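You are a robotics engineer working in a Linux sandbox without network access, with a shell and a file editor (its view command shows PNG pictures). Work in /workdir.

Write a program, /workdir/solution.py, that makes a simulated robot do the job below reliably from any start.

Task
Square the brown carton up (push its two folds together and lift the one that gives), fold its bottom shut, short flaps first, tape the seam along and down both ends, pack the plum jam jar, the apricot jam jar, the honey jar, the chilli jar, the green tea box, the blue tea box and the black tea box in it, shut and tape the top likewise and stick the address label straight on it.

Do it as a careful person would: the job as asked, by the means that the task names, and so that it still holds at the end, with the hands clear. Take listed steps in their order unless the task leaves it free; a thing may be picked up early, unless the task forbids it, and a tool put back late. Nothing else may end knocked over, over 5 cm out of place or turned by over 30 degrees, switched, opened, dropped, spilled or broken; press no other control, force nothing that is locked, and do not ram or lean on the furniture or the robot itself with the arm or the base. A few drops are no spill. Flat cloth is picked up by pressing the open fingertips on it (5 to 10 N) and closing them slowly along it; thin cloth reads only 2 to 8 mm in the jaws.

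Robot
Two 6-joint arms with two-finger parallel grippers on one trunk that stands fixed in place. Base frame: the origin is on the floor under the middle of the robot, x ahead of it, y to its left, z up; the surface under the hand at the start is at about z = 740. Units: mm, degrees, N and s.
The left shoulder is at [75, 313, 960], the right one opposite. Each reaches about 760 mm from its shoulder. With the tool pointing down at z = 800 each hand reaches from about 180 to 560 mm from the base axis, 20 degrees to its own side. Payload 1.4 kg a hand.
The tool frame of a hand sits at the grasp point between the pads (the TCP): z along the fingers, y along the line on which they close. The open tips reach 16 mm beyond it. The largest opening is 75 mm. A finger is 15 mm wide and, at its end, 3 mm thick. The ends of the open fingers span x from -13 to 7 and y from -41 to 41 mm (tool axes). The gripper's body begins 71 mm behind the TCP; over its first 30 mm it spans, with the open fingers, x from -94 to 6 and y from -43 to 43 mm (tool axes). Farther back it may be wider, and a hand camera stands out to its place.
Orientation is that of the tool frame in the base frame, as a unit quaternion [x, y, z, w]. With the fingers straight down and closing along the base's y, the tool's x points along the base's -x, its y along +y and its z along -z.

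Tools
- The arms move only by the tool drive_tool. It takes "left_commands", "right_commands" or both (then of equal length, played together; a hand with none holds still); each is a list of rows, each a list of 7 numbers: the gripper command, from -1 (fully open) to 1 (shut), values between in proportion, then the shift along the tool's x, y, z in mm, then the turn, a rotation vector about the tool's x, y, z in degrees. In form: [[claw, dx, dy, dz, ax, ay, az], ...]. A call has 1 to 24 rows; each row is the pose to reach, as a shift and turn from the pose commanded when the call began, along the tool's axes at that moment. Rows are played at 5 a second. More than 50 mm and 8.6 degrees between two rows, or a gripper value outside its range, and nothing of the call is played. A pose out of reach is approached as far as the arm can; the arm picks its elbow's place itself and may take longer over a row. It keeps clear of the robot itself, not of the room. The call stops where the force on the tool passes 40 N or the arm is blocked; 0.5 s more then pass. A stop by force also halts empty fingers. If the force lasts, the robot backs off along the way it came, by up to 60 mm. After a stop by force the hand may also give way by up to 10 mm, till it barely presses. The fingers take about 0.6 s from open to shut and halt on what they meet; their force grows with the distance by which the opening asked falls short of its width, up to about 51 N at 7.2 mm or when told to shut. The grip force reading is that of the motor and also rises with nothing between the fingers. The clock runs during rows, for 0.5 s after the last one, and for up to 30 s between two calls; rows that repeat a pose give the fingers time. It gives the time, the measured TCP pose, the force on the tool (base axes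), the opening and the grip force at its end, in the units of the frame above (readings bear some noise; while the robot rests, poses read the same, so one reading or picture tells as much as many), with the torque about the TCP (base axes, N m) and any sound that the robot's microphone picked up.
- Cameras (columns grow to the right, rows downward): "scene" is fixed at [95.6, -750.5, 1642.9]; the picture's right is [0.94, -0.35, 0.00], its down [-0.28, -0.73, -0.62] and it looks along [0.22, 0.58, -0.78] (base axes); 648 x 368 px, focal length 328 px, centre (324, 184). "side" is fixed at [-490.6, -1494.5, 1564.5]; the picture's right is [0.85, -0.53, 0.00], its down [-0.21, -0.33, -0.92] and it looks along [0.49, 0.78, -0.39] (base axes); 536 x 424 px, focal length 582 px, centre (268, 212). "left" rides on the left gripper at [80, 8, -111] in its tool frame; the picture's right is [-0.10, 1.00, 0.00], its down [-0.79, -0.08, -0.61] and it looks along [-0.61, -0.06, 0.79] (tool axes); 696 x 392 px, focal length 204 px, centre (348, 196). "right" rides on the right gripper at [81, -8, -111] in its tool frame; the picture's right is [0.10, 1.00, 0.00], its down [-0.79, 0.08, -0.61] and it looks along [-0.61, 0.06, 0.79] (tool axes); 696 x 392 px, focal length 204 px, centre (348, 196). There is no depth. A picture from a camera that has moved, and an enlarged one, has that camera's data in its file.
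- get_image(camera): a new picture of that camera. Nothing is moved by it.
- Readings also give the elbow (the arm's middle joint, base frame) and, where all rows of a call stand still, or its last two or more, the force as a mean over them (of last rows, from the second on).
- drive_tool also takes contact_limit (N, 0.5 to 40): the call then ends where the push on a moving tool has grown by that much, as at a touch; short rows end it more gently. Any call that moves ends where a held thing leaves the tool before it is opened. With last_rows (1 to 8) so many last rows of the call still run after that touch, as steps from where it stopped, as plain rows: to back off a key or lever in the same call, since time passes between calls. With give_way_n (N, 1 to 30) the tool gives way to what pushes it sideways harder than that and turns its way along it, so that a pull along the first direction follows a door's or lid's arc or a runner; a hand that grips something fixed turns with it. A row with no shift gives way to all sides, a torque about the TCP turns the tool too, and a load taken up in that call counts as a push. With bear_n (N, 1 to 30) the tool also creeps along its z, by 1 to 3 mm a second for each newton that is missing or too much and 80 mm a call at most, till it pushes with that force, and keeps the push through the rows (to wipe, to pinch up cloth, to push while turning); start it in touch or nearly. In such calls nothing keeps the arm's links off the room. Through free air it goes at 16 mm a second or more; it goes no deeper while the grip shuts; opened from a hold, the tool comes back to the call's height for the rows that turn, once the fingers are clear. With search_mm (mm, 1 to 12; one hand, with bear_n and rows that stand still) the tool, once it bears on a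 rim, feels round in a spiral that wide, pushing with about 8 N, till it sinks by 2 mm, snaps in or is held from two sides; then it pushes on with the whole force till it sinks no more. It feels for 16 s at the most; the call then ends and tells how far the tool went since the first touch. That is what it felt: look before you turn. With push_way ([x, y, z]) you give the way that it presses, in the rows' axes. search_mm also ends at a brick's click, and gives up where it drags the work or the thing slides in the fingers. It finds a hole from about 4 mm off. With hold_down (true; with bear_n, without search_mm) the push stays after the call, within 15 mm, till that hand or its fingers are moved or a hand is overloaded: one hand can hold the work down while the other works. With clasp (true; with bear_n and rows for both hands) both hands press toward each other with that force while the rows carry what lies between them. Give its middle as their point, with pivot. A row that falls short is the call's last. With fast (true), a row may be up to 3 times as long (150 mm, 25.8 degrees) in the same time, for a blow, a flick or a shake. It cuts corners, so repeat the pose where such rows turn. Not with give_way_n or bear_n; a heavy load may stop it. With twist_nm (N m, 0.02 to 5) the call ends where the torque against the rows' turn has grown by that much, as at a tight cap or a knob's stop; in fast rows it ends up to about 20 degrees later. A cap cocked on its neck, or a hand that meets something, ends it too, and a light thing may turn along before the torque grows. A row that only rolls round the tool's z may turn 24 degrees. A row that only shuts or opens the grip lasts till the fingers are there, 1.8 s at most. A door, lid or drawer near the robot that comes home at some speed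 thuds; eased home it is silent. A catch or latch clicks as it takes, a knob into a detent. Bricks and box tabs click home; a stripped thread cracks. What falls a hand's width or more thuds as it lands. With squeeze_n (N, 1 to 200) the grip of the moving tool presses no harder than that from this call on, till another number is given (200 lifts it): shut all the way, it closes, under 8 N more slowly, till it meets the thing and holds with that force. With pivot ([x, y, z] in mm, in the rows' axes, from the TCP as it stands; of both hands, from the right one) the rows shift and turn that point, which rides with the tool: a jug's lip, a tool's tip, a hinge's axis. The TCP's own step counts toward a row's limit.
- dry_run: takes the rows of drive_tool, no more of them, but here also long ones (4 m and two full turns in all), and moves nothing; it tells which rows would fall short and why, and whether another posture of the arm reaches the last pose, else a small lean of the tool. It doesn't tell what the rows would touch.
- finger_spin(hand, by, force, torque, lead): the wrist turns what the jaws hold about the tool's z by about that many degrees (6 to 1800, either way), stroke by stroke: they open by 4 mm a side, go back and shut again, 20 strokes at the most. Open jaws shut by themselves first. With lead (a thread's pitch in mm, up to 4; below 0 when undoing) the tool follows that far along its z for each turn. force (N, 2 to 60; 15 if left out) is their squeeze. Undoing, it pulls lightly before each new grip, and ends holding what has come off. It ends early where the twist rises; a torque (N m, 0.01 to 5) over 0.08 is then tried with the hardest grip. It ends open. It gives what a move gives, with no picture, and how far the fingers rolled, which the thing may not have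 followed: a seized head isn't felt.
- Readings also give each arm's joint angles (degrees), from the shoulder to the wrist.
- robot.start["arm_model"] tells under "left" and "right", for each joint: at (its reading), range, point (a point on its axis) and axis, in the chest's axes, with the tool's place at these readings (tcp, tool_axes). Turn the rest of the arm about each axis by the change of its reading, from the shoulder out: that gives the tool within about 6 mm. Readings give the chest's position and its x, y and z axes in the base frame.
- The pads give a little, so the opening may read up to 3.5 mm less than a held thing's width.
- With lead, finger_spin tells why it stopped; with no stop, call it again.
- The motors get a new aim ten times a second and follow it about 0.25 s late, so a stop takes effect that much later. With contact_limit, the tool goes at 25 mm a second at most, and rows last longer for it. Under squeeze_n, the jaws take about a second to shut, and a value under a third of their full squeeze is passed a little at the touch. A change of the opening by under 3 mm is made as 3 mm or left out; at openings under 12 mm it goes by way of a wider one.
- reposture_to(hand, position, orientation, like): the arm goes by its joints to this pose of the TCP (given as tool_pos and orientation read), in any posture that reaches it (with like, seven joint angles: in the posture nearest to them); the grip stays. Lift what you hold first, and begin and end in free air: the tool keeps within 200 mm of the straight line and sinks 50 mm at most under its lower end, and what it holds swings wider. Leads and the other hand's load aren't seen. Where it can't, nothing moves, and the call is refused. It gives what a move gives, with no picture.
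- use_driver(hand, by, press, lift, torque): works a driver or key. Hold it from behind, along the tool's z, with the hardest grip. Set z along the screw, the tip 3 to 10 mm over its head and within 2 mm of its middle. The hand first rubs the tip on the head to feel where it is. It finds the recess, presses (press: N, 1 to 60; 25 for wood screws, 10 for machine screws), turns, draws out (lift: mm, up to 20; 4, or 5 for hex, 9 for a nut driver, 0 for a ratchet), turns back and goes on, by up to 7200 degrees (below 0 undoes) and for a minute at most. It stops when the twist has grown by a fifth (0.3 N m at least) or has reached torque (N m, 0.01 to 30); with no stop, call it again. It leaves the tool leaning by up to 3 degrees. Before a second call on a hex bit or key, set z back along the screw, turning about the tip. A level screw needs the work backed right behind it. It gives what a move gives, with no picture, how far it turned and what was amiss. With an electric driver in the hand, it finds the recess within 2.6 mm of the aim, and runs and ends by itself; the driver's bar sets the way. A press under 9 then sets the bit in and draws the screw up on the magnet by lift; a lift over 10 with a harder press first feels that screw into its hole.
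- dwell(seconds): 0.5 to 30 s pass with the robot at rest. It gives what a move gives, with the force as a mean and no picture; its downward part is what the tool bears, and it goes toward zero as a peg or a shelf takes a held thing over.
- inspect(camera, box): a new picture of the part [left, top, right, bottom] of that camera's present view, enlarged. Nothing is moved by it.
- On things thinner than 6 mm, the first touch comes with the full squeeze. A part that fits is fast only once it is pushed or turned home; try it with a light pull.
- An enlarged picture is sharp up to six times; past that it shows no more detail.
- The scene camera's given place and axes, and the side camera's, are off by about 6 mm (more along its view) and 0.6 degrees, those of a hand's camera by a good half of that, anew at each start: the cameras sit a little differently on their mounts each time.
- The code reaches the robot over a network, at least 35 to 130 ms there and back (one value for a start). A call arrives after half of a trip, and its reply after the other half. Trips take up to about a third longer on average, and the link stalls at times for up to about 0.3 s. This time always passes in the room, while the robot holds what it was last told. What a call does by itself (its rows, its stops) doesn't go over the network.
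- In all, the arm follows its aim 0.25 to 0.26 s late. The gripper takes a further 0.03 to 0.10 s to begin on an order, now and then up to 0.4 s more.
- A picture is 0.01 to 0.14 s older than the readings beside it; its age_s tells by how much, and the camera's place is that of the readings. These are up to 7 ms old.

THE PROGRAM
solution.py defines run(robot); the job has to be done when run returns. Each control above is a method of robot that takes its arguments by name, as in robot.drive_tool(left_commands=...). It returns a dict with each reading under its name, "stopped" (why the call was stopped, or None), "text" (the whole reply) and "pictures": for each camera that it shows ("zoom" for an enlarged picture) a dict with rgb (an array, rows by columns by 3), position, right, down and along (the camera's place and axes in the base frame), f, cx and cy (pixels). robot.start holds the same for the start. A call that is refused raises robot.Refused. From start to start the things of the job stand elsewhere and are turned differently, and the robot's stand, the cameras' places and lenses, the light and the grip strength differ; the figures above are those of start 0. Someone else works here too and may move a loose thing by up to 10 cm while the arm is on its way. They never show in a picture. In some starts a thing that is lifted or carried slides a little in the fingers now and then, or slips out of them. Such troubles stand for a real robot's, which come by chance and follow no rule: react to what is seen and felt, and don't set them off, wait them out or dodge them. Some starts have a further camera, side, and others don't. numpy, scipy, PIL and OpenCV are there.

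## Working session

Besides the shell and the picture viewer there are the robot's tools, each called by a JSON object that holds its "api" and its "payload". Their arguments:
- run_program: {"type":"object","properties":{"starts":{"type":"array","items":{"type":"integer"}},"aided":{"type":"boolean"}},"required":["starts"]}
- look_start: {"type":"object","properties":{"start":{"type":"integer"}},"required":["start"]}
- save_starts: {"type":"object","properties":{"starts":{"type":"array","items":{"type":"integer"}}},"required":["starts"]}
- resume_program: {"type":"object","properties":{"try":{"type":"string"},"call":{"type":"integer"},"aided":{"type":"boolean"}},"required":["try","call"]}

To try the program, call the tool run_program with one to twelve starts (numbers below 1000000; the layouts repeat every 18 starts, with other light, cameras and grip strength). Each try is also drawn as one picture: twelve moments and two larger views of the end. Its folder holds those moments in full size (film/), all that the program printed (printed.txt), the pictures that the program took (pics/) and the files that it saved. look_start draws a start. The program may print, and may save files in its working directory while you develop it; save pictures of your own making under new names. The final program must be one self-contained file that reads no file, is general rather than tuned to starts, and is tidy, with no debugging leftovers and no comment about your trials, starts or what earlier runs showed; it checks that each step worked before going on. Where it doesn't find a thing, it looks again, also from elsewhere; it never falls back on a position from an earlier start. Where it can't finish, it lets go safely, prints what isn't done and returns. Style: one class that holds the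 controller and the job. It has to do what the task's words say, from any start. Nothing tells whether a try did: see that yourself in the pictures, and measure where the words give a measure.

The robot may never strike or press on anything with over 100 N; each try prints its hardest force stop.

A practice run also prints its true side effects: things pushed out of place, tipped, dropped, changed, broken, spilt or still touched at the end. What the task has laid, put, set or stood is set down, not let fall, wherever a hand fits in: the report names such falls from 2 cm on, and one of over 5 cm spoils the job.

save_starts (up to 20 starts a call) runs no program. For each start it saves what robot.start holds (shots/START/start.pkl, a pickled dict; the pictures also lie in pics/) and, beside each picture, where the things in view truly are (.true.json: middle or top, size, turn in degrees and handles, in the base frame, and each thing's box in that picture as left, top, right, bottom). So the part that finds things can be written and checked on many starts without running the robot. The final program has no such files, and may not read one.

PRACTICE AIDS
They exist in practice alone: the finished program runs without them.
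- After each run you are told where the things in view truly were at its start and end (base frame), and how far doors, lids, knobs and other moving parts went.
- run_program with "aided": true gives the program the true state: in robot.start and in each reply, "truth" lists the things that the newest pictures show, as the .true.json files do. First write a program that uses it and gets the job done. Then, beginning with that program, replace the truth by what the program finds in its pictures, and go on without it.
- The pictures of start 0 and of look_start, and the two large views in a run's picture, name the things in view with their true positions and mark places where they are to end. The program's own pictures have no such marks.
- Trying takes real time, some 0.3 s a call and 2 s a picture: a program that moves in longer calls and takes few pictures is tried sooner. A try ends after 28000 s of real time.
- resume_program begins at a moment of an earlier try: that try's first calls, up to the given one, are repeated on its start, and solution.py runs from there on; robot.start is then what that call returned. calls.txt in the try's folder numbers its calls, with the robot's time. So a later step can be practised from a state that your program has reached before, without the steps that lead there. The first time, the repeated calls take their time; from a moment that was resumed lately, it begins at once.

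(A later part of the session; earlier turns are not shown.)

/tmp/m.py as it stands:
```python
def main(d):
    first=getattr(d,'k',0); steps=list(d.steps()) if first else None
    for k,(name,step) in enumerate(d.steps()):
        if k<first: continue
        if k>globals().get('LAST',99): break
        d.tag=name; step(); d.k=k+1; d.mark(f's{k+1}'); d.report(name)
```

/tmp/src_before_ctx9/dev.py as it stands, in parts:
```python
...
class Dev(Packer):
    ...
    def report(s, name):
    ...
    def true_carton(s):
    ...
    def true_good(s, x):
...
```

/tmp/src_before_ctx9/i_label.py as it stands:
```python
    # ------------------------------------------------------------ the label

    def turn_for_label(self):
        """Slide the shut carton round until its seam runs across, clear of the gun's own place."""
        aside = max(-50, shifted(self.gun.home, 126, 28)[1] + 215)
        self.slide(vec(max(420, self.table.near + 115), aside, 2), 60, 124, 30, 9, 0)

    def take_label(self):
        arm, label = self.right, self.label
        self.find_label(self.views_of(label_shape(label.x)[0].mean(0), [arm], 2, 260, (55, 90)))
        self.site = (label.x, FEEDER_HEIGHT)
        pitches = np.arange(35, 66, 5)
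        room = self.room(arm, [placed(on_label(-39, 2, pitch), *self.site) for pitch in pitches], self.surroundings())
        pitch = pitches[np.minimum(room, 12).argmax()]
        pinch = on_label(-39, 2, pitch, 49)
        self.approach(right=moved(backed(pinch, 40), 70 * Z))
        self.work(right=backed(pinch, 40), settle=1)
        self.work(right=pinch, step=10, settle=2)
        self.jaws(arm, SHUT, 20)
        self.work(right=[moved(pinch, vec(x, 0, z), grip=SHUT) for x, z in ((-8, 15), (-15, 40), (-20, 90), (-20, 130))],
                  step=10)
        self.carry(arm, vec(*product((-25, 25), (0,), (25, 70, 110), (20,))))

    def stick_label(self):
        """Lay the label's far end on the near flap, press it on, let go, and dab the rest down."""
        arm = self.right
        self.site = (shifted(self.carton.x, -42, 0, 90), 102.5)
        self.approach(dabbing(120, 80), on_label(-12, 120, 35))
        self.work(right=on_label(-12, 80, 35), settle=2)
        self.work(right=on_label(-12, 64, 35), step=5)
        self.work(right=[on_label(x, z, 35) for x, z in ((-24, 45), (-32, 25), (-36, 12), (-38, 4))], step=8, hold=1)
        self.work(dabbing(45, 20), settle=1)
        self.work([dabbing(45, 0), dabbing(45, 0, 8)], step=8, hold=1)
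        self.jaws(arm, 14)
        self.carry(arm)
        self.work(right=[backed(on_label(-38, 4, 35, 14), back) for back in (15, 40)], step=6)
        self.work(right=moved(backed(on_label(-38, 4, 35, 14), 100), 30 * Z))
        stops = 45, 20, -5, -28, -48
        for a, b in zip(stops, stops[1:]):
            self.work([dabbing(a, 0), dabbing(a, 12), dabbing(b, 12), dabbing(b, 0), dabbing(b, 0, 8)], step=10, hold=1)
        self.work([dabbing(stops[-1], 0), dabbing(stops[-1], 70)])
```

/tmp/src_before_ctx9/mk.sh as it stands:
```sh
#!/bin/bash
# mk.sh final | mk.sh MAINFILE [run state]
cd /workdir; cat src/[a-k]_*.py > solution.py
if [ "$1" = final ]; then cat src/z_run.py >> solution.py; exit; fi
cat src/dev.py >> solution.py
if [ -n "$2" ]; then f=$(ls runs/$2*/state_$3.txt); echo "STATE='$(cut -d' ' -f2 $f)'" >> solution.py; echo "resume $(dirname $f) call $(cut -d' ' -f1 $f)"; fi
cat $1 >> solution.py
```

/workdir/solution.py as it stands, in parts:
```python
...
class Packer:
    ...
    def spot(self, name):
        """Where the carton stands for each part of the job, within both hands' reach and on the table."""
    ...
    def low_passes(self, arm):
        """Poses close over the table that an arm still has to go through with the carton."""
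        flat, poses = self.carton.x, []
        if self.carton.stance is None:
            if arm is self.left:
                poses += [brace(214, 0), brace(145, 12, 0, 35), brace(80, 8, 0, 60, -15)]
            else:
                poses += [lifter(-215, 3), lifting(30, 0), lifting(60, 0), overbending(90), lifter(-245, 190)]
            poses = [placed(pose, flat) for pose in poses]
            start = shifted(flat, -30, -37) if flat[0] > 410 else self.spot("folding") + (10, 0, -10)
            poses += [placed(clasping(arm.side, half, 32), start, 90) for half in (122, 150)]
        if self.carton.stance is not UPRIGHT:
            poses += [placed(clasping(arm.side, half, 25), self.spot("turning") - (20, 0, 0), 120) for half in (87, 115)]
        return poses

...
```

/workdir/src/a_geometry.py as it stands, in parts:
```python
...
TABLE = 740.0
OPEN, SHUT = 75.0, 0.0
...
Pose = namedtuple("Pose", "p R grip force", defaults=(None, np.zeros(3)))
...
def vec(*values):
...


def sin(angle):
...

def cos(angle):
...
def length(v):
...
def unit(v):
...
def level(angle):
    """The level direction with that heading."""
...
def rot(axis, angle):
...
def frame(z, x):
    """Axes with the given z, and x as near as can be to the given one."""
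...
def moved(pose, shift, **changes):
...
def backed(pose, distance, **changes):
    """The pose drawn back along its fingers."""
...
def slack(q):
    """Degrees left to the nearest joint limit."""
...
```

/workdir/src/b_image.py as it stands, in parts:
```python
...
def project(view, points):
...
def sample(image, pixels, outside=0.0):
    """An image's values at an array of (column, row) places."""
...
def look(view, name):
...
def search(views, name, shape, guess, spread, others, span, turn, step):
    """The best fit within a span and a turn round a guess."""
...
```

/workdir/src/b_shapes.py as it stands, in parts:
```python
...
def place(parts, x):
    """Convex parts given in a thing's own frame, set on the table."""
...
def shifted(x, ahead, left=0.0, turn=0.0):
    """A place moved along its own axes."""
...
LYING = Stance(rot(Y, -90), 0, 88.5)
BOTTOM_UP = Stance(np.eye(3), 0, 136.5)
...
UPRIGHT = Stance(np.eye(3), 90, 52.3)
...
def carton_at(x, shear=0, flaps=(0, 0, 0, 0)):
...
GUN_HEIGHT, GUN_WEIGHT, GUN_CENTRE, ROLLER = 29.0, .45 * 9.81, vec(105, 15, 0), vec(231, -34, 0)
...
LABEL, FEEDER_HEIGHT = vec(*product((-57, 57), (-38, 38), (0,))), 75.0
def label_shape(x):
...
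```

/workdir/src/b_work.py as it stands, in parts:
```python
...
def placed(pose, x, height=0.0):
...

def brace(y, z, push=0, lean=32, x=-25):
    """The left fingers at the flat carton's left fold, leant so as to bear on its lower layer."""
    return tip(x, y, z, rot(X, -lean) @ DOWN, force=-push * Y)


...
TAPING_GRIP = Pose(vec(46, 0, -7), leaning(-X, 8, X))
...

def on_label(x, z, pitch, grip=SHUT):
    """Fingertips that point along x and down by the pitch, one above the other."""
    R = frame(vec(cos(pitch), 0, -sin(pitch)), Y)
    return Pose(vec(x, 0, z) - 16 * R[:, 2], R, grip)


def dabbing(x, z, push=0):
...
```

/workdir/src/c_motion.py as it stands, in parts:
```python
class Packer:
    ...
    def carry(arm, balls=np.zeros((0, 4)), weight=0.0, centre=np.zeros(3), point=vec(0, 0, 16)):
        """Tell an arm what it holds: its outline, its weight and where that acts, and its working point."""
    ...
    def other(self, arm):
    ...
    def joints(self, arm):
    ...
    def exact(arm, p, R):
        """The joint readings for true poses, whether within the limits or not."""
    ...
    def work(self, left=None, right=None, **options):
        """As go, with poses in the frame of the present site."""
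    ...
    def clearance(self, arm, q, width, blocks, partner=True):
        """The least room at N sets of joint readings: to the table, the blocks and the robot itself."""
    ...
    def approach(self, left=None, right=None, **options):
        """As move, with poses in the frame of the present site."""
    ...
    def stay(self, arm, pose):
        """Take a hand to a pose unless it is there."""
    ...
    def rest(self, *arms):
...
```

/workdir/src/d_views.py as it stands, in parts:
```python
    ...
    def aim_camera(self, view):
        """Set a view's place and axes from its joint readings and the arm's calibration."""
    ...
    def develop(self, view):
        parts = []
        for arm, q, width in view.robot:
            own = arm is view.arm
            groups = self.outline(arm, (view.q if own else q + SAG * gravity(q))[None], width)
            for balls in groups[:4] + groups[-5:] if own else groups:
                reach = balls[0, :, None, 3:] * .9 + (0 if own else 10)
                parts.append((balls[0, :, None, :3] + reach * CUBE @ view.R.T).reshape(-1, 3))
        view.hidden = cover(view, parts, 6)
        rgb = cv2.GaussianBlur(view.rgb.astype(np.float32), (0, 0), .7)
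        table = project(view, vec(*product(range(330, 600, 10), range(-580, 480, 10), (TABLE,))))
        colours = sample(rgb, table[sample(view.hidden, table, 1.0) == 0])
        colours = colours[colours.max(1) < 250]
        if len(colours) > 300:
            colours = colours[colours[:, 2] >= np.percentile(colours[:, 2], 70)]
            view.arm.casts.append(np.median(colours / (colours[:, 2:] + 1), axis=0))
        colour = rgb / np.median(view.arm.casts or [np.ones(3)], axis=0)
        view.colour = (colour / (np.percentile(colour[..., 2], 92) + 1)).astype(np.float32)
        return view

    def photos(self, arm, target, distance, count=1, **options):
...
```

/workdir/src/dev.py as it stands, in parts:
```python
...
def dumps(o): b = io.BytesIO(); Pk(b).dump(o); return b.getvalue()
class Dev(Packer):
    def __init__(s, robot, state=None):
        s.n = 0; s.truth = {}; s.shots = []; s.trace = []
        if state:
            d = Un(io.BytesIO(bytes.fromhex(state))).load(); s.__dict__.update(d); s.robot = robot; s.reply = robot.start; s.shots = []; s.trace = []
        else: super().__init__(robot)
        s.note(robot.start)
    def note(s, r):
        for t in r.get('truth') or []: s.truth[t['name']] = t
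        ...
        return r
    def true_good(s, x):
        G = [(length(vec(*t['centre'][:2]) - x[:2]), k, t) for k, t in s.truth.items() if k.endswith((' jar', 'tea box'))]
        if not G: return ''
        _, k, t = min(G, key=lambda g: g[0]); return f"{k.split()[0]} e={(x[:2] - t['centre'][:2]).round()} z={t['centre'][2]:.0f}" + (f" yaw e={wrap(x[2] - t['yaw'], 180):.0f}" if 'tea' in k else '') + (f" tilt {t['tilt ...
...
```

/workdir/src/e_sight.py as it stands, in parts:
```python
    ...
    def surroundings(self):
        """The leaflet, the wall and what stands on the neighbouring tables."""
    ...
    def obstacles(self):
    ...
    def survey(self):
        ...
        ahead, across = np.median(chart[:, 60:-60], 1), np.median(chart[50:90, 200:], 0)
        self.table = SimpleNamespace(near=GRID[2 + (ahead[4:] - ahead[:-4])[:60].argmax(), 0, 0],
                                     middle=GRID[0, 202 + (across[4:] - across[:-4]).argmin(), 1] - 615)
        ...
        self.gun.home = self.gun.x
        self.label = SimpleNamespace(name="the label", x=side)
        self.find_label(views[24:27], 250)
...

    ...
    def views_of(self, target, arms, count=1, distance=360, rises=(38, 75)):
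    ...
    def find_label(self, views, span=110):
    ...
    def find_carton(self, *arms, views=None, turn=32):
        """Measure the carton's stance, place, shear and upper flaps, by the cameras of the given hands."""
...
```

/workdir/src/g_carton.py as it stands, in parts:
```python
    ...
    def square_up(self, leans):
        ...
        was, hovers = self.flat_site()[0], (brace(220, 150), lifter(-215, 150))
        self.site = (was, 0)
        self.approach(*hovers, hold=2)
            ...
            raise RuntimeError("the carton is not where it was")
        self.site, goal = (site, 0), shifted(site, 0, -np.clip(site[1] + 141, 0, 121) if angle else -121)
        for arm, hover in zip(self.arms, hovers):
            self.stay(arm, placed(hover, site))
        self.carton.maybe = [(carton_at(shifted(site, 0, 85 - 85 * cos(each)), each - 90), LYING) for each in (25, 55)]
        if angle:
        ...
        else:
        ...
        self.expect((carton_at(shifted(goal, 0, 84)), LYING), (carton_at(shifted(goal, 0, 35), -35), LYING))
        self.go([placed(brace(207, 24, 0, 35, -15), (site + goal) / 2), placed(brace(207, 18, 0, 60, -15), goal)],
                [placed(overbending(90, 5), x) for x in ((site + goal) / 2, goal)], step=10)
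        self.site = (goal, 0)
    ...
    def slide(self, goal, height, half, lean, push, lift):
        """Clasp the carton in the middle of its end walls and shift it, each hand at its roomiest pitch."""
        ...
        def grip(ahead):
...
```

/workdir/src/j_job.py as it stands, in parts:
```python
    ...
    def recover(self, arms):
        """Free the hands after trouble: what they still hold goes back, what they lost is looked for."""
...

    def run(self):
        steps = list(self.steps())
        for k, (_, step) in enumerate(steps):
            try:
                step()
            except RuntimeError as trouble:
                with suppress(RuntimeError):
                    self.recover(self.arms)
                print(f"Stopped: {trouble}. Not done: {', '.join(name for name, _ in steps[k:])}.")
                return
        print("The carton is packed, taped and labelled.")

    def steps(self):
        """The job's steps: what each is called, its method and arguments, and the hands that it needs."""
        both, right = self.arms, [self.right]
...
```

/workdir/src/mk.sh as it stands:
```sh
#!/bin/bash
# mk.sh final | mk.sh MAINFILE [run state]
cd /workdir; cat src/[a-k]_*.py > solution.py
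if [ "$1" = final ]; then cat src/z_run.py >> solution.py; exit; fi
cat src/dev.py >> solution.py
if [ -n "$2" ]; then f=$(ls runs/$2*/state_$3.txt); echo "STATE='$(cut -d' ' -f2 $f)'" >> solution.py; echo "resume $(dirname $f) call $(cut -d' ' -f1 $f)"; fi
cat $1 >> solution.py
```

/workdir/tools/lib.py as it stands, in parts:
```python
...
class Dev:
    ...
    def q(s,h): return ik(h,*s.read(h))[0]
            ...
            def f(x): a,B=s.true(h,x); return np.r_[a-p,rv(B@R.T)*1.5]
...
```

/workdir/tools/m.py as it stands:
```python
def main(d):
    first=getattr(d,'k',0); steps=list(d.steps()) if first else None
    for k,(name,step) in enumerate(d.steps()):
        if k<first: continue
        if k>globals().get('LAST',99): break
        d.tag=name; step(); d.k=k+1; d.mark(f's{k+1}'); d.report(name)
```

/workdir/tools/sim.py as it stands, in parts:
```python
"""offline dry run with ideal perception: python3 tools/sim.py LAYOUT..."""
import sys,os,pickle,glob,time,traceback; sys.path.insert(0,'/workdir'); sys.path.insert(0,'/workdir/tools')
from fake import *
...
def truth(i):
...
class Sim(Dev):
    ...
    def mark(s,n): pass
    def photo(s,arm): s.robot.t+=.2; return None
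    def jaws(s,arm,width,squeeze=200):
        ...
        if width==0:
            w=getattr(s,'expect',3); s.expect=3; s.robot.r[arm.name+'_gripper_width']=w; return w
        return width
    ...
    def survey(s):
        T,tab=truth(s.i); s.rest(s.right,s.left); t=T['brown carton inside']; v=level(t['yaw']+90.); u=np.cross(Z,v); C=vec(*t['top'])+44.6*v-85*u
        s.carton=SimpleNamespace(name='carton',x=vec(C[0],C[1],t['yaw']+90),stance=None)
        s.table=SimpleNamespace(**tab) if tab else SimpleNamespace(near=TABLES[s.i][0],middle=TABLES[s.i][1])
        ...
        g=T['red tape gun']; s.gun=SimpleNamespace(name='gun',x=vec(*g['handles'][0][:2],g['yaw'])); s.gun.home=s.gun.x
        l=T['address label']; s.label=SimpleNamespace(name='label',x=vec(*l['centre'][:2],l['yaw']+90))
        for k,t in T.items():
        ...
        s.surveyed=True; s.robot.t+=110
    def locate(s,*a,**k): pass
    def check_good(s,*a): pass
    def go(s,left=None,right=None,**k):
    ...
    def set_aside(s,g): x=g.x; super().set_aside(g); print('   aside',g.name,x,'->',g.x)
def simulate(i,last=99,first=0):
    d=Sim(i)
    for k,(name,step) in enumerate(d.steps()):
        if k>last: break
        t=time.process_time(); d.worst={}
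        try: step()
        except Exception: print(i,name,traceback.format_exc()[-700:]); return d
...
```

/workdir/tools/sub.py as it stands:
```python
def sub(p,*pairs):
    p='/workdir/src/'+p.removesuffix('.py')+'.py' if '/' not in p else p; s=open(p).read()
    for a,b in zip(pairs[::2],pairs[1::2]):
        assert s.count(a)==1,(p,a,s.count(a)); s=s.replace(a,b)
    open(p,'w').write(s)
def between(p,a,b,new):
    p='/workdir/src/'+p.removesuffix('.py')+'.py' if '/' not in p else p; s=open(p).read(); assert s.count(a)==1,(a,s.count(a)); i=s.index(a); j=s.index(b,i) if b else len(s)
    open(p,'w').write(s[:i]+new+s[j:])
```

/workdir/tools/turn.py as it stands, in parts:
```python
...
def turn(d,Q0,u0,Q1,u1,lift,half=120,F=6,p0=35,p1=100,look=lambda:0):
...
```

```bash
cd /workdir; cat > /tmp/e.py <<'EOF'
import sys; sys.path.insert(0,'/workdir/tools')
from sub import *
sub('d_views',"groups[:4] + groups[-5:] if own else groups:","groups[:4 if own else 5] + groups[-5:]:")
sub('b_work','''def on_label(x, z, pitch, grip=SHUT):
    """Fingertips that point along x and down by the pitch, one above the other."""
    R = frame(vec(cos(pitch), 0, -sin(pitch)), Y)
    return Pose(vec(x, 0, z) - 16 * R[:, 2], R, grip)
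''','''def on_label(x, z, pitch, grip=SHUT, aside=0, turn=0):
    """Fingertips that point along x and down by the pitch, one above the other."""
    R = frame(vec(cos(pitch), 0, -sin(pitch)), Y) @ rot(Y, turn)
    return Pose(vec(x, aside, z) - 16 * R[:, 2], R, grip)
''')
sub('e_sight','name="the label", x=side)','name="the label", x=side, stuck=False)')
open('/workdir/src/i_label.py','w').write('''    # ------------------------------------------------------------ the label

    def turn_for_label(self):
        """Slide the shut carton round until its seam runs across, clear of the gun's own place."""
        aside = max(-50, shifted(self.gun.home, 126, 28)[1] + 215)
        goal = vec(max(420, self.table.near + 115), aside, 2)
        for _ in range(3):
            self.slide(goal, 60, 124, 30, 9, 0)
            if length(self.carton.x[:2] - goal[:2]) < 30 and abs(self.carton.x[2] - goal[2]) < 12:
                return
        raise RuntimeError("the carton doesn't slide into place")

    def take_label(self):
        arm, label = self.right, self.label
        self.find_label(self.views_of(label_shape(label.x)[0].mean(0), [arm], 2, 260, (55, 90)))
        was = label.x
        pitches = np.arange(35, 66, 5)
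        room = self.room(arm, [placed(on_label(-39, 2, pitch), was, FEEDER_HEIGHT) for pitch in pitches], self.surroundings())
        pinch = on_label(-39, 2, pitches[np.minimum(room, 12).argmax()], 49)
        self.site = (was, FEEDER_HEIGHT)
        self.approach(right=moved(backed(pinch, 40), 70 * Z), hold=2)
        if not self.on_feeder():
            raise RuntimeError("the label is not where it was")
        self.work(right=backed(pinch, 40), settle=1)
        self.work(right=pinch, step=10, settle=2)
        self.jaws(arm, SHUT, 20)
        self.work(right=[moved(pinch, vec(x, 0, z), grip=SHUT) for x, z in ((-8, 15), (-15, 40), (-20, 90), (-20, 130))],
                  step=10, hold=1)
        if self.on_feeder():
            raise RuntimeError("the right hand has missed the label")
        arm.held, arm.source, arm.girth = label, placed(pinch, *self.site), 0
        self.carry(arm, vec(*product((-25, 25), (0,), (25, 70, 110), (20,))))

    def on_feeder(self):
        """Whether the right hand's camera shows the label where it was found."""
        view = self.photo(self.right)
        pixels = project(view, place([vec(*product((0, 15, 30), (-15, 0, 15), (FEEDER_HEIGHT,)))], self.label.x)[0])
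        return np.median(sample(look(view, "white"), pixels)) > .4

    def label_in_hand(self):
        """Hold the label over the carton, and measure how far to its side and how askew it hangs."""
        def shape(x):
            hanging = (LABEL @ rot(Z, x[2]).T + (39 + x[0], x[1], 0)) @ rot(Y, 44 + x[3]).T @ rot(X, x[4]).T
            return place([hanging + (-12, 0, 222.5 + x[5])], self.site[0])

        self.approach(right=on_label(-12, 120, 35), settle=1)
        end = self.site[0][2]
        views = self.photos(self.left, shape(np.zeros(6))[0].mean(0), 240, 2, rises=(40, 70), turns=(end - 40, end + 40))
        best = fit(views, "white", shape, np.zeros(6), (8, 8, 8, 8, 2, 5), reaches=(25, 16, 10, 6, 4))
        return best.x[1:3] * (best.support > .7)

    def stick_label(self):
        """Lay the label's far end on the near flap, press it on, let go, and dab the rest down."""
        def held(x, z, grip=SHUT):
            return on_label(x, z, 35, grip, 39 * sin(askew) - aside, -askew)

        arm = self.right
        self.site = (shifted(self.carton.x, -42, 0, 90), 102.5)
        aside, askew = self.label_in_hand()
        self.approach(dabbing(120, 80))
        self.work(right=held(-12, 80), settle=2)
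        self.work(right=held(-12, 64), step=5)
        self.work(right=[held(x, z) for x, z in ((-24, 45), (-32, 25), (-36, 12), (-38, 4))], step=8, hold=1)
        self.work(dabbing(45, 20), settle=1)
        self.work([dabbing(45, 0), dabbing(45, 0, 8)], step=8, hold=1)
        self.jaws(arm, 14)
        self.carry(arm)
        arm.held, self.label.stuck = None, True
        self.work(right=[backed(held(-38, 4, 14), back) for back in (15, 40)], step=6)
        self.work(right=moved(backed(held(-38, 4, 14), 100), 30 * Z))
        stops = 45, 20, -5, -28, -48
        for a, b in zip(stops, stops[1:]):
            self.work([dabbing(a, 0), dabbing(a, 12), dabbing(b, 12), dabbing(b, 0), dabbing(b, 0, 8)], step=10, hold=1)
        self.work([dabbing(stops[-1], 0), dabbing(stops[-1], 70)])

    def label_carton(self):
        if not self.label.stuck:
            self.take_label()
            self.stick_label()
        self.rest(self.right, self.left)
        views = self.views_of(vec(*self.carton.x[:2], TABLE + 104), self.arms, 1, 300, (55, 85))
        self.find_carton(*self.arms, views=views)
        aim = shifted(self.carton.x, -42, 0, 90)
        found = search(views, "white", lambda x: place([LABEL + 104.5 * Z], x), aim, (15, 15, 10), (), 40, 16, 8)
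        if found.support < .6 or abs(found.x[2] - aim[2]) > 8:
            raise RuntimeError("the label doesn't lie straight on the carton")

''')
between('j_job','    def run(self','    def steps(self','''    def run(self):
        steps = list(self.steps())
        try:
            self.survey()
            while steps:
                self.attempt(*steps[0][1:])
                del steps[0]
            print("The carton is packed, taped and labelled.")
        except RuntimeError as trouble:
            with suppress(RuntimeError):
                self.recover(self.arms)
            print(f"Stopped: {trouble}. Not done: {', '.join(step[0] for step in steps)}.")

''')
# dev
between('dev','    def locate(s','    def true_good','''    def locate(s, thing, name, guesses, *a, **k):
        was = thing.x; r = super().locate(thing, name, guesses, *a, **k); T = s.truth; t = ''
        if thing is s.gun and 'red tape gun' in T: t = f"true {T['red tape gun']['handles'][0]} {T['red tape gun']['yaw']}"
        if thing is s.label and 'address label' in T: t = f"true {T['address label']['centre']} {T['address label']['yaw'] + 90}"
        if thing is s.carton: t = s.true_carton()
        if hasattr(thing, 'look'): t = s.true_good(thing.x)
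        print(f"  [{s.n}|{len(s.shots)}] {getattr(thing, 'look', thing.name[4:])} {thing.x.round().astype(int)} d={(thing.x[:3] - was[:3]).round().astype(int)} s={thing.support:.2f} k={r}/{len(guesses)} {t}")
        return r
    def check_grip(s):
        try: super().check_grip()
        finally: print(f"  [{s.n}|{len(s.shots)}] grip roller {(ROLLER - s.gun.grip.p) @ s.gun.grip.R - (ROLLER - TAPING_GRIP.p) @ TAPING_GRIP.R} support {FITS[-1].support:.2f}")
    def label_in_hand(s):
        r = super().label_in_hand(); print(f"  [{s.n}|{len(s.shots)}] label in hand {FITS[-1].x} support {FITS[-1].support:.2f}"); return r
    def label_carton(s):
        try: super().label_carton()
        finally: print('  label', FITS[-1].x, round(FITS[-1].support, 2), 'carton', s.carton.x[:3], s.truth.get('address label'))
    def attempt(s, step, *a):
        def guarded(*b):
            try: return step(*b)
            except RuntimeError as e:
                fr = [f for f in traceback.extract_tb(e.__traceback__) if f.name not in ('go', 'work', 'drive', 'send', 'call', 'guarded')]
                print(f"  !! [{s.n}|{len(s.shots)}] " + '/'.join(f'{f.name}:{f.lineno}' for f in fr[-4:])); s.troubles = getattr(s, 'troubles', 0) + 1
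                if s.troubles > 12: raise SystemError('too many troubles')
                raise
        return super().attempt(guarded, *a)
''')
sub('dev','class Dev(Packer):','''FITS = []; plain_fit = fit
def fit(*a, **k): FITS[:] = [plain_fit(*a, **k)]; return FITS[0]
class Dev(Packer):''')
open('/workdir/tools/m.py','w').write('''def main(d):
    first=getattr(d,'k',0); steps=[('survey',)]+list(d.steps())
    for k,(name,*step) in enumerate(steps):
        if k<first: continue
        if k>globals().get('LAST',99): break
        d.tag=name; d.attempt(*step) if step else d.survey(); d.k=k+1; d.mark(f's{k+1}'); d.report(name)
''')
sub('/workdir/tools/sim.py',"    def locate(s,*a,**k): pass\n","""    def locate(s,*a,**k): return 0
    def check_grip(s): pass
    def attempt(s,step,arms,*a): return step(*a)
    def on_feeder(s): s.fed=not getattr(s,'fed',False); return s.fed
""","stance=None)","stance=None,maybe=[])","l['yaw']+90))","l['yaw']+90),stuck=False)",
"    for k,(name,step) in enumerate(d.steps()):\n","    for k,(name,step,_,*args) in enumerate([('survey',d.survey,0)]+list(d.steps())):\n","try: step()","try: step(*args)",
"def simulate(i","""solution.sample=lambda image,pixels,outside=0: np.zeros(4) if outside else np.array([[1,1,1],[1,1,.1],[1,1,.1],[1,1,1.]])
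solution.fit=lambda v,n,s,g,*a,**k: SimpleNamespace(x=g,support=1.)
solution.search=solution.fit; solution.FITS.append(SimpleNamespace(x=0,support=1.))
def simulate(i""","def photo(s,arm): s.robot.t+=.2; return None","def photo(s,arm): s.robot.t+=.2; return s.aim_camera(SimpleNamespace(arm=arm,q=s.joints(arm),f=204,middle=vec(0,0),colour=0,hidden=0))",
"def locate(s,*a,**k): return 0","def locate(s,thing,name,guesses,views,extent,arms,*a):\n        if not views: s.views_of(np.vstack(guesses[0][0](thing.x)).mean(0),arms,3-len(arms))\n        return 0")
EOF
python3 /tmp/e.py; src/mk.sh tools/m.py; cat tools/s.sh; time tools/s.sh 2 3 2>&1 | cut -c1-600
```

```text
#!/bin/bash
cd /workdir; timeout 570 python3 tools/sim.py "$@" | sed 's/crease_short_flaps:[0-9]* r miss [34]mm[^;]*; //g; s/fold_bottom:[0-9]* l miss 3mm 5deg[^;]*//' | grep -v ': $' | grep -v "${H:-zzz}"
layout 2 {'near': 265, 'middle': 0} C [462.6  35.    0. ] G [ 383. -279.    0.] L [ 513. -405.    0.]
   gun [ 383. -279.    0.] -> [ 380. -360. -100.]
   aside black tea box [541. 305.  89.] -> [460. 560. 330.]
   aside chilli jar [461. 327. 172.] -> [340. 540. 120.]
2 squaring the carton up Traceback (most recent call last):
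  File "/workdir/tools/sim.py", line 91, in simulate
    try: step(*args)
         ~~~~^^^^^^^
  File "/workdir/solution.py", line 1990, in open_carton
    self.square_up(leans)
    ~~~~~~~~~~~~~~^^^^^^^
  File "/workdir/solution.py", line 1444, in square_up
    self.expect((carton_at(shifted(goal, 0, 84)), LYING), (carton_at(shifted(goal, 0, 35), -35), LYING))
    ~~~~~~~~~~~^^^^^^^^^^^^^^^^^^^^^^^^^^^^^^^^^^^^^^^^^^^^^^^^^^^^^^^^^^^^^^^^^^^^^^^^^^^^^^^^^^^^^^^^^
TypeError: 'int' object is not callable

layout 3 {'near': 265, 'middle': -45} C [463.1 -19.4  21. ] G [ 399. -276.  -10.] L [ 502. -470.    8.]
   gun [ 399. -276.  -10.] -> [ 380. -340. -110.]
   aside apricot jam jar [ 368.  267. -163.] -> [340. 320.  80.]
   aside honey jar [ 648.   29. -112.] -> [500. 380. 120.]
3 squaring the carton up Traceback (most recent call last):
  File "/workdir/tools/sim.py", line 91, in simulate
    try: step(*args)
         ~~~~^^^^^^^
  File "/workdir/solution.py", line 1990, in open_carton
    self.square_up(leans)
    ~~~~~~~~~~~~~~^^^^^^^
  File "/workdir/solution.py", line 1444, in square_up
    self.expect((carton_at(shifted(goal, 0, 84)), LYING), (carton_at(shifted(goal, 0, 35), -35), LYING))
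    ~~~~~~~~~~~^^^^^^^^^^^^^^^^^^^^^^^^^^^^^^^^^^^^^^^^^^^^^^^^^^^^^^^^^^^^^^^^^^^^^^^^^^^^^^^^^^^^^^^^^
TypeError: 'int' object is not callable

real	0m6.227s
user	0m6.201s
sys	0m0.172s
```

```bash
cd /workdir; sed -i "s/s\.expect/s.wexp/g; s/getattr(s,'expect',3)/getattr(s,'wexp',3)/" tools/sim.py; (tools/s.sh 2 3 4 5 > /tmp/o1 2>&1 &  tools/s.sh 0 1 7 8 > /tmp/o2 2>&1; wait); cat /tmp/o1 /tmp/o2 | grep -v -e aside -e '^   gun' | cut -c1-700
```

```text
layout 2 {'near': 265, 'middle': 0} C [462.6  35.    0. ] G [ 383. -279.    0.] L [ 513. -405.    0.]
2 shutting and taping the bottom heck_tape
    views += self.photos(arm, vec(*carton.x[:2], TABLE + height - 30), 350, count, rises=(30, 55),
             ~~~~~~~~~~~^^^^^^^^^^^^^^^^^^^^^^^^^^^^^^^^^^^^^^^^^^^^^^^^^^^^^^^^^^^^^^^^^^^^^^^^^^
                         turns=(end - 45, end + 25))
                         ^^^^^^^^^^^^^^^^^^^^^^^^^^^
  File "/workdir/solution.py", line 1020, in photos
    for pose in self.viewpoints(arm, target, distance, count, **options):
                ~~~~~~~~~~~~~~~^^^^^^^^^^^^^^^^^^^^^^^^^^^^^^^^^^^^^^^^^
  File "/workdir/solution.py", line 969, in viewpoints
    raise RuntimeError(f"the {arm.name} hand finds no place to look from")
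RuntimeError: the right hand finds no place to look from

layout 3 {'near': 265, 'middle': -45} C [463.1 -19.4  21. ] G [ 399. -276.  -10.] L [ 502. -470.    8.]
3 shutting and taping the bottom heck_tape
    views += self.photos(arm, vec(*carton.x[:2], TABLE + height - 30), 350, count, rises=(30, 55),
             ~~~~~~~~~~~^^^^^^^^^^^^^^^^^^^^^^^^^^^^^^^^^^^^^^^^^^^^^^^^^^^^^^^^^^^^^^^^^^^^^^^^^^
                         turns=(end - 45, end + 25))
                         ^^^^^^^^^^^^^^^^^^^^^^^^^^^
  File "/workdir/solution.py", line 1020, in photos
    for pose in self.viewpoints(arm, target, distance, count, **options):
                ~~~~~~~~~~~~~~~^^^^^^^^^^^^^^^^^^^^^^^^^^^^^^^^^^^^^^^^^
  File "/workdir/solution.py", line 969, in viewpoints
    raise RuntimeError(f"the {arm.name} hand finds no place to look from")
RuntimeError: the right hand finds no place to look from

layout 4 {'near': 215, 'middle': -45} C [385.3 -20.8  23. ] G [ 333. -310.    4.] L [ 576. -469.  -19.]
 1 squaring the carton up t=241 cpu=3: prise_open:1412 l cam 33; prise_open:1413 l body -8; prise_open:1413 l cam 20; push:1409 l body -8; push:1409 l cam 34; square_up:1442 l body -6; square_up:1442 l cam 41; square_up:1443 l body -1; square_up:1443 l cam 45; square_up:1445 l cam 59; square_up:1451 l cam 57
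4 shutting and taping the bottom heck_tape
    views += self.photos(arm, vec(*carton.x[:2], TABLE + height - 30), 350, count, rises=(30, 55),
             ~~~~~~~~~~~^^^^^^^^^^^^^^^^^^^^^^^^^^^^^^^^^^^^^^^^^^^^^^^^^^^^^^^^^^^^^^^^^^^^^^^^^^
                         turns=(end - 45, end + 25))
                         ^^^^^^^^^^^^^^^^^^^^^^^^^^^
  File "/workdir/solution.py", line 1020, in photos
    for pose in self.viewpoints(arm, target, distance, count, **options):
                ~~~~~~~~~~~~~~~^^^^^^^^^^^^^^^^^^^^^^^^^^^^^^^^^^^^^^^^^
  File "/workdir/solution.py", line 969, in viewpoints
    raise RuntimeError(f"the {arm.name} hand finds no place to look from")
RuntimeError: the right hand finds no place to look from

layout 5 {'near': 265, 'middle': 0} C [429.8  19.2   5. ] G [ 389. -274.    3.] L [ 466. -423.  -20.]
5 shutting and taping the bottom heck_tape
    views += self.photos(arm, vec(*carton.x[:2], TABLE + height - 30), 350, count, rises=(30, 55),
             ~~~~~~~~~~~^^^^^^^^^^^^^^^^^^^^^^^^^^^^^^^^^^^^^^^^^^^^^^^^^^^^^^^^^^^^^^^^^^^^^^^^^^
                         turns=(end - 45, end + 25))
                         ^^^^^^^^^^^^^^^^^^^^^^^^^^^
  File "/workdir/solution.py", line 1020, in photos
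    for pose in self.viewpoints(arm, target, distance, count, **options):
                ~~~~~~~~~~~~~~~^^^^^^^^^^^^^^^^^^^^^^^^^^^^^^^^^^^^^^^^^
  File "/workdir/solution.py", line 969, in viewpoints
    raise RuntimeError(f"the {arm.name} hand finds no place to look from")
RuntimeError: the right hand finds no place to look from

layout 0 {'near': 220, 'middle': -150} C [ 363.3 -123.4   16. ] G [ 356. -427.    8.] L [ 339. -589.   -1.]
 1 squaring the carton up t=286 cpu=4: prise_open:1412 l cam 37; prise_open:1413 l body -1; prise_open:1413 l cam 28; push:1409 l body -1; push:1409 l cam 37; square_up:1442 l cam 45; square_up:1443 l cam 53; square_up:1451 l cam 55
0 shutting and taping the bottom heck_tape
    views += self.photos(arm, vec(*carton.x[:2], TABLE + height - 30), 350, count, rises=(30, 55),
             ~~~~~~~~~~~^^^^^^^^^^^^^^^^^^^^^^^^^^^^^^^^^^^^^^^^^^^^^^^^^^^^^^^^^^^^^^^^^^^^^^^^^^
                         turns=(end - 45, end + 25))
                         ^^^^^^^^^^^^^^^^^^^^^^^^^^^
  File "/workdir/solution.py", line 1020, in photos
    for pose in self.viewpoints(arm, target, distance, count, **options):
                ~~~~~~~~~~~~~~~^^^^^^^^^^^^^^^^^^^^^^^^^^^^^^^^^^^^^^^^^
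  File "/workdir/solution.py", line 969, in viewpoints
    raise RuntimeError(f"the {arm.name} hand finds no place to look from")
RuntimeError: the right hand finds no place to look from

layout 1 {'near': 165, 'middle': 55} C [362.6  85.    0. ] G [ 283. -229.    0.] L [ 413. -355.    0.]
 1 squaring the carton up t=267 cpu=3: take_gun:1733 r cam 61; prise_open:1412 r cam 46; prise_open:1413 r cam 45; push:1409 r cam 52
1 shutting and taping the bottom heck_tape
    views += self.photos(arm, vec(*carton.x[:2], TABLE + height - 30), 350, count, rises=(30, 55),
             ~~~~~~~~~~~^^^^^^^^^^^^^^^^^^^^^^^^^^^^^^^^^^^^^^^^^^^^^^^^^^^^^^^^^^^^^^^^^^^^^^^^^^
                         turns=(end - 45, end + 25))
                         ^^^^^^^^^^^^^^^^^^^^^^^^^^^
  File "/workdir/solution.py", line 1020, in photos
    for pose in self.viewpoints(arm, target, distance, count, **options):
                ~~~~~~~~~~~~~~~^^^^^^^^^^^^^^^^^^^^^^^^^^^^^^^^^^^^^^^^^
  File "/workdir/solution.py", line 969, in viewpoints
    raise RuntimeError(f"the {arm.name} hand finds no place to look from")
RuntimeError: the right hand finds no place to look from

layout 7 {'near': np.float64(265.0), 'middle': np.float64(-45.0)} C [414.2 -10.9   6. ] G [ 377. -324.   -3.] L [ 443. -494.   35.]
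7 shutting and taping the bottom heck_tape
    views += self.photos(arm, vec(*carton.x[:2], TABLE + height - 30), 350, count, rises=(30, 55),
             ~~~~~~~~~~~^^^^^^^^^^^^^^^^^^^^^^^^^^^^^^^^^^^^^^^^^^^^^^^^^^^^^^^^^^^^^^^^^^^^^^^^^^
                         turns=(end - 45, end + 25))
                         ^^^^^^^^^^^^^^^^^^^^^^^^^^^
  File "/workdir/solution.py", line 1020, in photos
    for pose in self.viewpoints(arm, target, distance, count, **options):
                ~~~~~~~~~~~~~~~^^^^^^^^^^^^^^^^^^^^^^^^^^^^^^^^^^^^^^^^^
  File "/workdir/solution.py", line 969, in viewpoints
    raise RuntimeError(f"the {arm.name} hand finds no place to look from")
RuntimeError: the right hand finds no place to look from

layout 8 {'near': np.float64(310.0), 'middle': np.float64(-100.0)} C [477.  -77.9  11. ] G [ 444. -401.    4.] L [ 558. -545.  -34.]
8 shutting and taping the bottom heck_tape
    views += self.photos(arm, vec(*carton.x[:2], TABLE + height - 30), 350, count, rises=(30, 55),
             ~~~~~~~~~~~^^^^^^^^^^^^^^^^^^^^^^^^^^^^^^^^^^^^^^^^^^^^^^^^^^^^^^^^^^^^^^^^^^^^^^^^^^
                         turns=(end - 45, end + 25))
                         ^^^^^^^^^^^^^^^^^^^^^^^^^^^
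  File "/workdir/solution.py", line 1020, in photos
    for pose in self.viewpoints(arm, target, distance, count, **options):
                ~~~~~~~~~~~~~~~^^^^^^^^^^^^^^^^^^^^^^^^^^^^^^^^^^^^^^^^^
  File "/workdir/solution.py", line 969, in viewpoints
    raise RuntimeError(f"the {arm.name} hand finds no place to look from")
RuntimeError: the right hand finds no place to look from
```

```bash
cd /workdir; cat > /tmp/e.py <<'EOF'
import sys; sys.path.insert(0,'/workdir/tools')
from sub import *
sub('b_work','''def brace(y''','''def fold_site(flat, share=1.0):
    """The hands work as far out along the flat carton's folds as keeps their cameras off the robot's platform."""
    need = max(325 - shifted(flat, -25, 214)[0], 350 - shifted(flat, -35, -217)[0])
    return shifted(flat, share * np.clip(need, 0, 50))


def brace(y''')
sub('f_goods',"poses = [placed(pose, flat) for pose in poses]","poses = [placed(pose, fold_site(flat)) for pose in poses]")
sub('g_carton',"self.site = (was, 0)","self.site = (fold_site(was), 0)",
"""        self.site, goal = (site, 0), shifted(site, 0, -np.clip(site[1] + 141, 0, 121) if angle else -121)
        for arm, hover in zip(self.arms, hovers):
            self.stay(arm, placed(hover, site))
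""","""        start, slide = fold_site(site), np.clip(site[1] + 141, 0, 121) if angle else 121
        self.site, goal = (start, 0), shifted(fold_site(site, .4), 0, -slide)
        for arm, hover in zip(self.arms, hovers):
            self.stay(arm, placed(hover, start))
""","""(carton_at(shifted(goal, 0, 84)), LYING), (carton_at(shifted(goal, 0, 35), -35), LYING))""","""(carton_at(shifted(site, 0, 84 - slide)), LYING), (carton_at(shifted(site, 0, 35 - slide), -35), LYING))""",
"35, -15), (site + goal) / 2)","35, -15), (start + goal) / 2)","for x in ((site + goal) / 2, goal)]","for x in ((start + goal) / 2, goal)]")
EOF
python3 /tmp/e.py; src/mk.sh tools/m.py; cat > /tmp/b.py <<'EOF'
import sys; sys.path.insert(0,'/workdir/tools')
from sim import *
d=Sim(8); d.survey(); d.goods=[]
for near in (215,315):
  d.table.near=near; x=d.spot('taping')
  for h,st in ((187,BOTTOM_UP),(102.5,UPRIGHT)):
    d.carton.x=carton_at(x,0,[90]*4); d.carton.stance=st
    for arm in d.arms:
      for dist in (230,330):
        n=6000; rise=d.random.uniform(20,70,n); turn=d.random.uniform(-90,90,n); end=x[2]-90*arm.side
        target=vec(*shifted(x,0,-60*arm.side)[:2],TABLE+h-10)
        gaze=-level(end+turn)*cos(rise)[:,None]-Z*sin(rise)[:,None]; eye=target-gaze*dist
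        R=frame(gaze,level(d.random.uniform(0,360,n)))@frame(vec(-sin(17),0,cos(17)),X).T; p=eye-R@arm.camera.p; q=d.exact(arm,p,R); k=np.flatnonzero(slack(q)>8); k=k[d.clearance(arm,q[k],SHUT,d.obstacles())>35]
        wall=vec(*shifted(x,0,-123*arm.side)[:2],TABLE+h-20); dot=unit(eye-wall)@level(end)
        k=k[dot[k]>.25]
        print(near,h,arm.name,dist,len(k),np.histogram(turn[k],np.arange(-90,91,15))[0],np.histogram(rise[k],np.arange(20,71,10))[0],dot[k].max(initial=0).round(2))
EOF
python3 /tmp/b.py
```

```text
215 187 left 230 1120 [  0   0  54 179 208 244 201 146  80   8   0   0] [265 315 346 194   0] 0.86
215 187 left 330 981 [  0   0  58 192 271 230 143  68  18   1   0   0] [188 281 319 173  20] 0.88
215 187 right 230 9 [0 0 7 2 0 0 0 0 0 0 0 0] [8 1 0 0 0] 0.41
215 187 right 330 1 [0 0 1 0 0 0 0 0 0 0 0 0] [0 1 0 0 0] 0.26
215 102.5 left 230 1008 [  0   0  49 158 193 210 172 129  78  19   0   0] [196 274 336 202   0] 0.85
215 102.5 left 330 1128 [  0   0  75 243 274 229 154 102  42   9   0   0] [157 268 339 281  83] 0.88
215 102.5 right 230 15 [0 0 7 7 1 0 0 0 0 0 0 0] [5 7 2 1 0] 0.44
215 102.5 right 330 10 [0 1 7 2 0 0 0 0 0 0 0 0] [1 3 6 0 0] 0.45
315 187 left 230 1168 [  0   0  54 158 229 261 231 151  71  13   0   0] [239 363 347 219   0] 0.86
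315 187 left 330 981 [  0   0  52 191 267 207 164  75  22   3   0   0] [195 319 290 153  24] 0.88
315 187 right 230 3 [0 0 2 1 0 0 0 0 0 0 0 0] [2 1 0 0 0] 0.37
315 187 right 330 0 [0 0 0 0 0 0 0 0 0 0 0 0] [0 0 0 0 0] 0.0
315 102.5 left 230 986 [  0   0  53 127 208 211 155 144  73  15   0   0] [187 284 305 210   0] 0.86
315 102.5 left 330 1144 [  0   2  87 208 268 232 166 132  39  10   0   0] [194 287 312 294  57] 0.89
315 102.5 right 230 17 [ 0  0 10  6  1  0  0  0  0  0  0  0] [4 7 4 2 0] 0.39
315 102.5 right 330 14 [ 0  1 13  0  0  0  0  0  0  0  0  0] [5 6 3 0 0] 0.37
```

```bash
cd /workdir; cat > /tmp/b.py <<'EOF'
import sys; sys.path.insert(0,'/workdir/tools')
from sim import *
d=Sim(8); d.survey(); d.goods=[]
for near in (215,315):
  d.table.near=near; x=d.spot('taping')
  for h,st in ((187,BOTTOM_UP),(102.5,UPRIGHT)):
    d.carton.x=carton_at(x,0,[90]*4); d.carton.stance=st
    for arm in d.arms[1:]:
      for dist in (170,220,300):
        n=12000; rise=d.random.uniform(20,70,n); turn=d.random.uniform(-90,90,n); end=x[2]-90*arm.side; a=d.random.uniform(-50,50,n)
        target=vec(*shifted(x,0,-60*arm.side)[:2],TABLE+h-10)
        gaze=-level(end+turn)*cos(rise)[:,None]-Z*sin(rise)[:,None]; eye=target-gaze*dist
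        R=frame(gaze,level(d.random.uniform(0,360,n)))@frame(vec(-sin(17),0,cos(17))*cos(a)[:,None]+Y*sin(a)[:,None],X).transpose(0,2,1); p=eye-R@arm.camera.p; q=d.exact(arm,p,R); k=np.flatnonzero(slack(q)>8); k=k[d.clearance(arm,q[k],SHUT,d.obstacles())>35]
        wall=vec(*shifted(x,0,-123*arm.side)[:2],TABLE+h-20); dot=unit(eye-wall)@level(end)
        k=k[dot[k]>.25]
        print(near,h,arm.name,dist,len(k),np.histogram(turn[k],np.arange(-90,91,15))[0],np.histogram(rise[k],np.arange(20,71,10))[0],np.histogram(a[k],np.arange(-50,51,10))[0],dot[k].max(initial=0).round(2))
EOF
python3 /tmp/b.py
```

```text
215 187 right 170 74 [ 0  0  5 20 22 17  8  2  0  0  0  0] [19 24 24  7  0] [10  3  0  0  0  2  3 12 18 26] 0.74
215 187 right 220 83 [ 0  0 16 26 26 11  4  0  0  0  0  0] [21 27 21 14  0] [ 5  7  4  2  2  1  8 11 14 29] 0.8
215 187 right 300 85 [ 0  0 31 36 17  1  0  0  0  0  0  0] [28 22 21 14  0] [ 4  5  2  7  2  0  3 13 24 25] 0.78
215 102.5 right 170 88 [ 0  0  6 27 26 17  9  3  0  0  0  0] [20 33 30  5  0] [ 5  3  0  0  1  2  8 13 19 37] 0.74
215 102.5 right 220 128 [ 0  0 20 45 34 21  6  2  0  0  0  0] [32 29 43 24  0] [ 9  8  6  1  2  5 12 15 31 39] 0.78
215 102.5 right 300 136 [ 0  0 48 50 26 10  2  0  0  0  0  0] [20 41 38 33  4] [12  8  5  4  8  4  7 14 33 41] 0.75
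315 187 right 170 69 [ 0  0  1 18 29 17  4  0  0  0  0  0] [16 21 23  9  0] [ 8  4  0  0  0  0  5 13 14 25] 0.76
315 187 right 220 86 [ 0  0 12 39 21 12  2  0  0  0  0  0] [20 26 37  3  0] [ 4  6  7  3  0  0  7 12 26 21] 0.74
315 187 right 300 66 [ 0  0 26 33  7  0  0  0  0  0  0  0] [18 17 20 11  0] [ 3  3  4  2  1  2  4  8 14 25] 0.66
315 102.5 right 170 84 [ 0  0  7 22 32 15  4  4  0  0  0  0] [28 26 27  3  0] [ 2  3  0  0  0  1  6 17 16 39] 0.79
315 102.5 right 220 105 [ 0  0 17 32 26 22  5  3  0  0  0  0] [17 27 42 19  0] [ 9  9  4  2  0  6 12 22 14 27] 0.81
315 102.5 right 300 101 [ 0  0 32 36 27  5  1  0  0  0  0  0] [19 26 30 21  5] [ 5  6  3  4  0  1  8 16 23 35] 0.75
```

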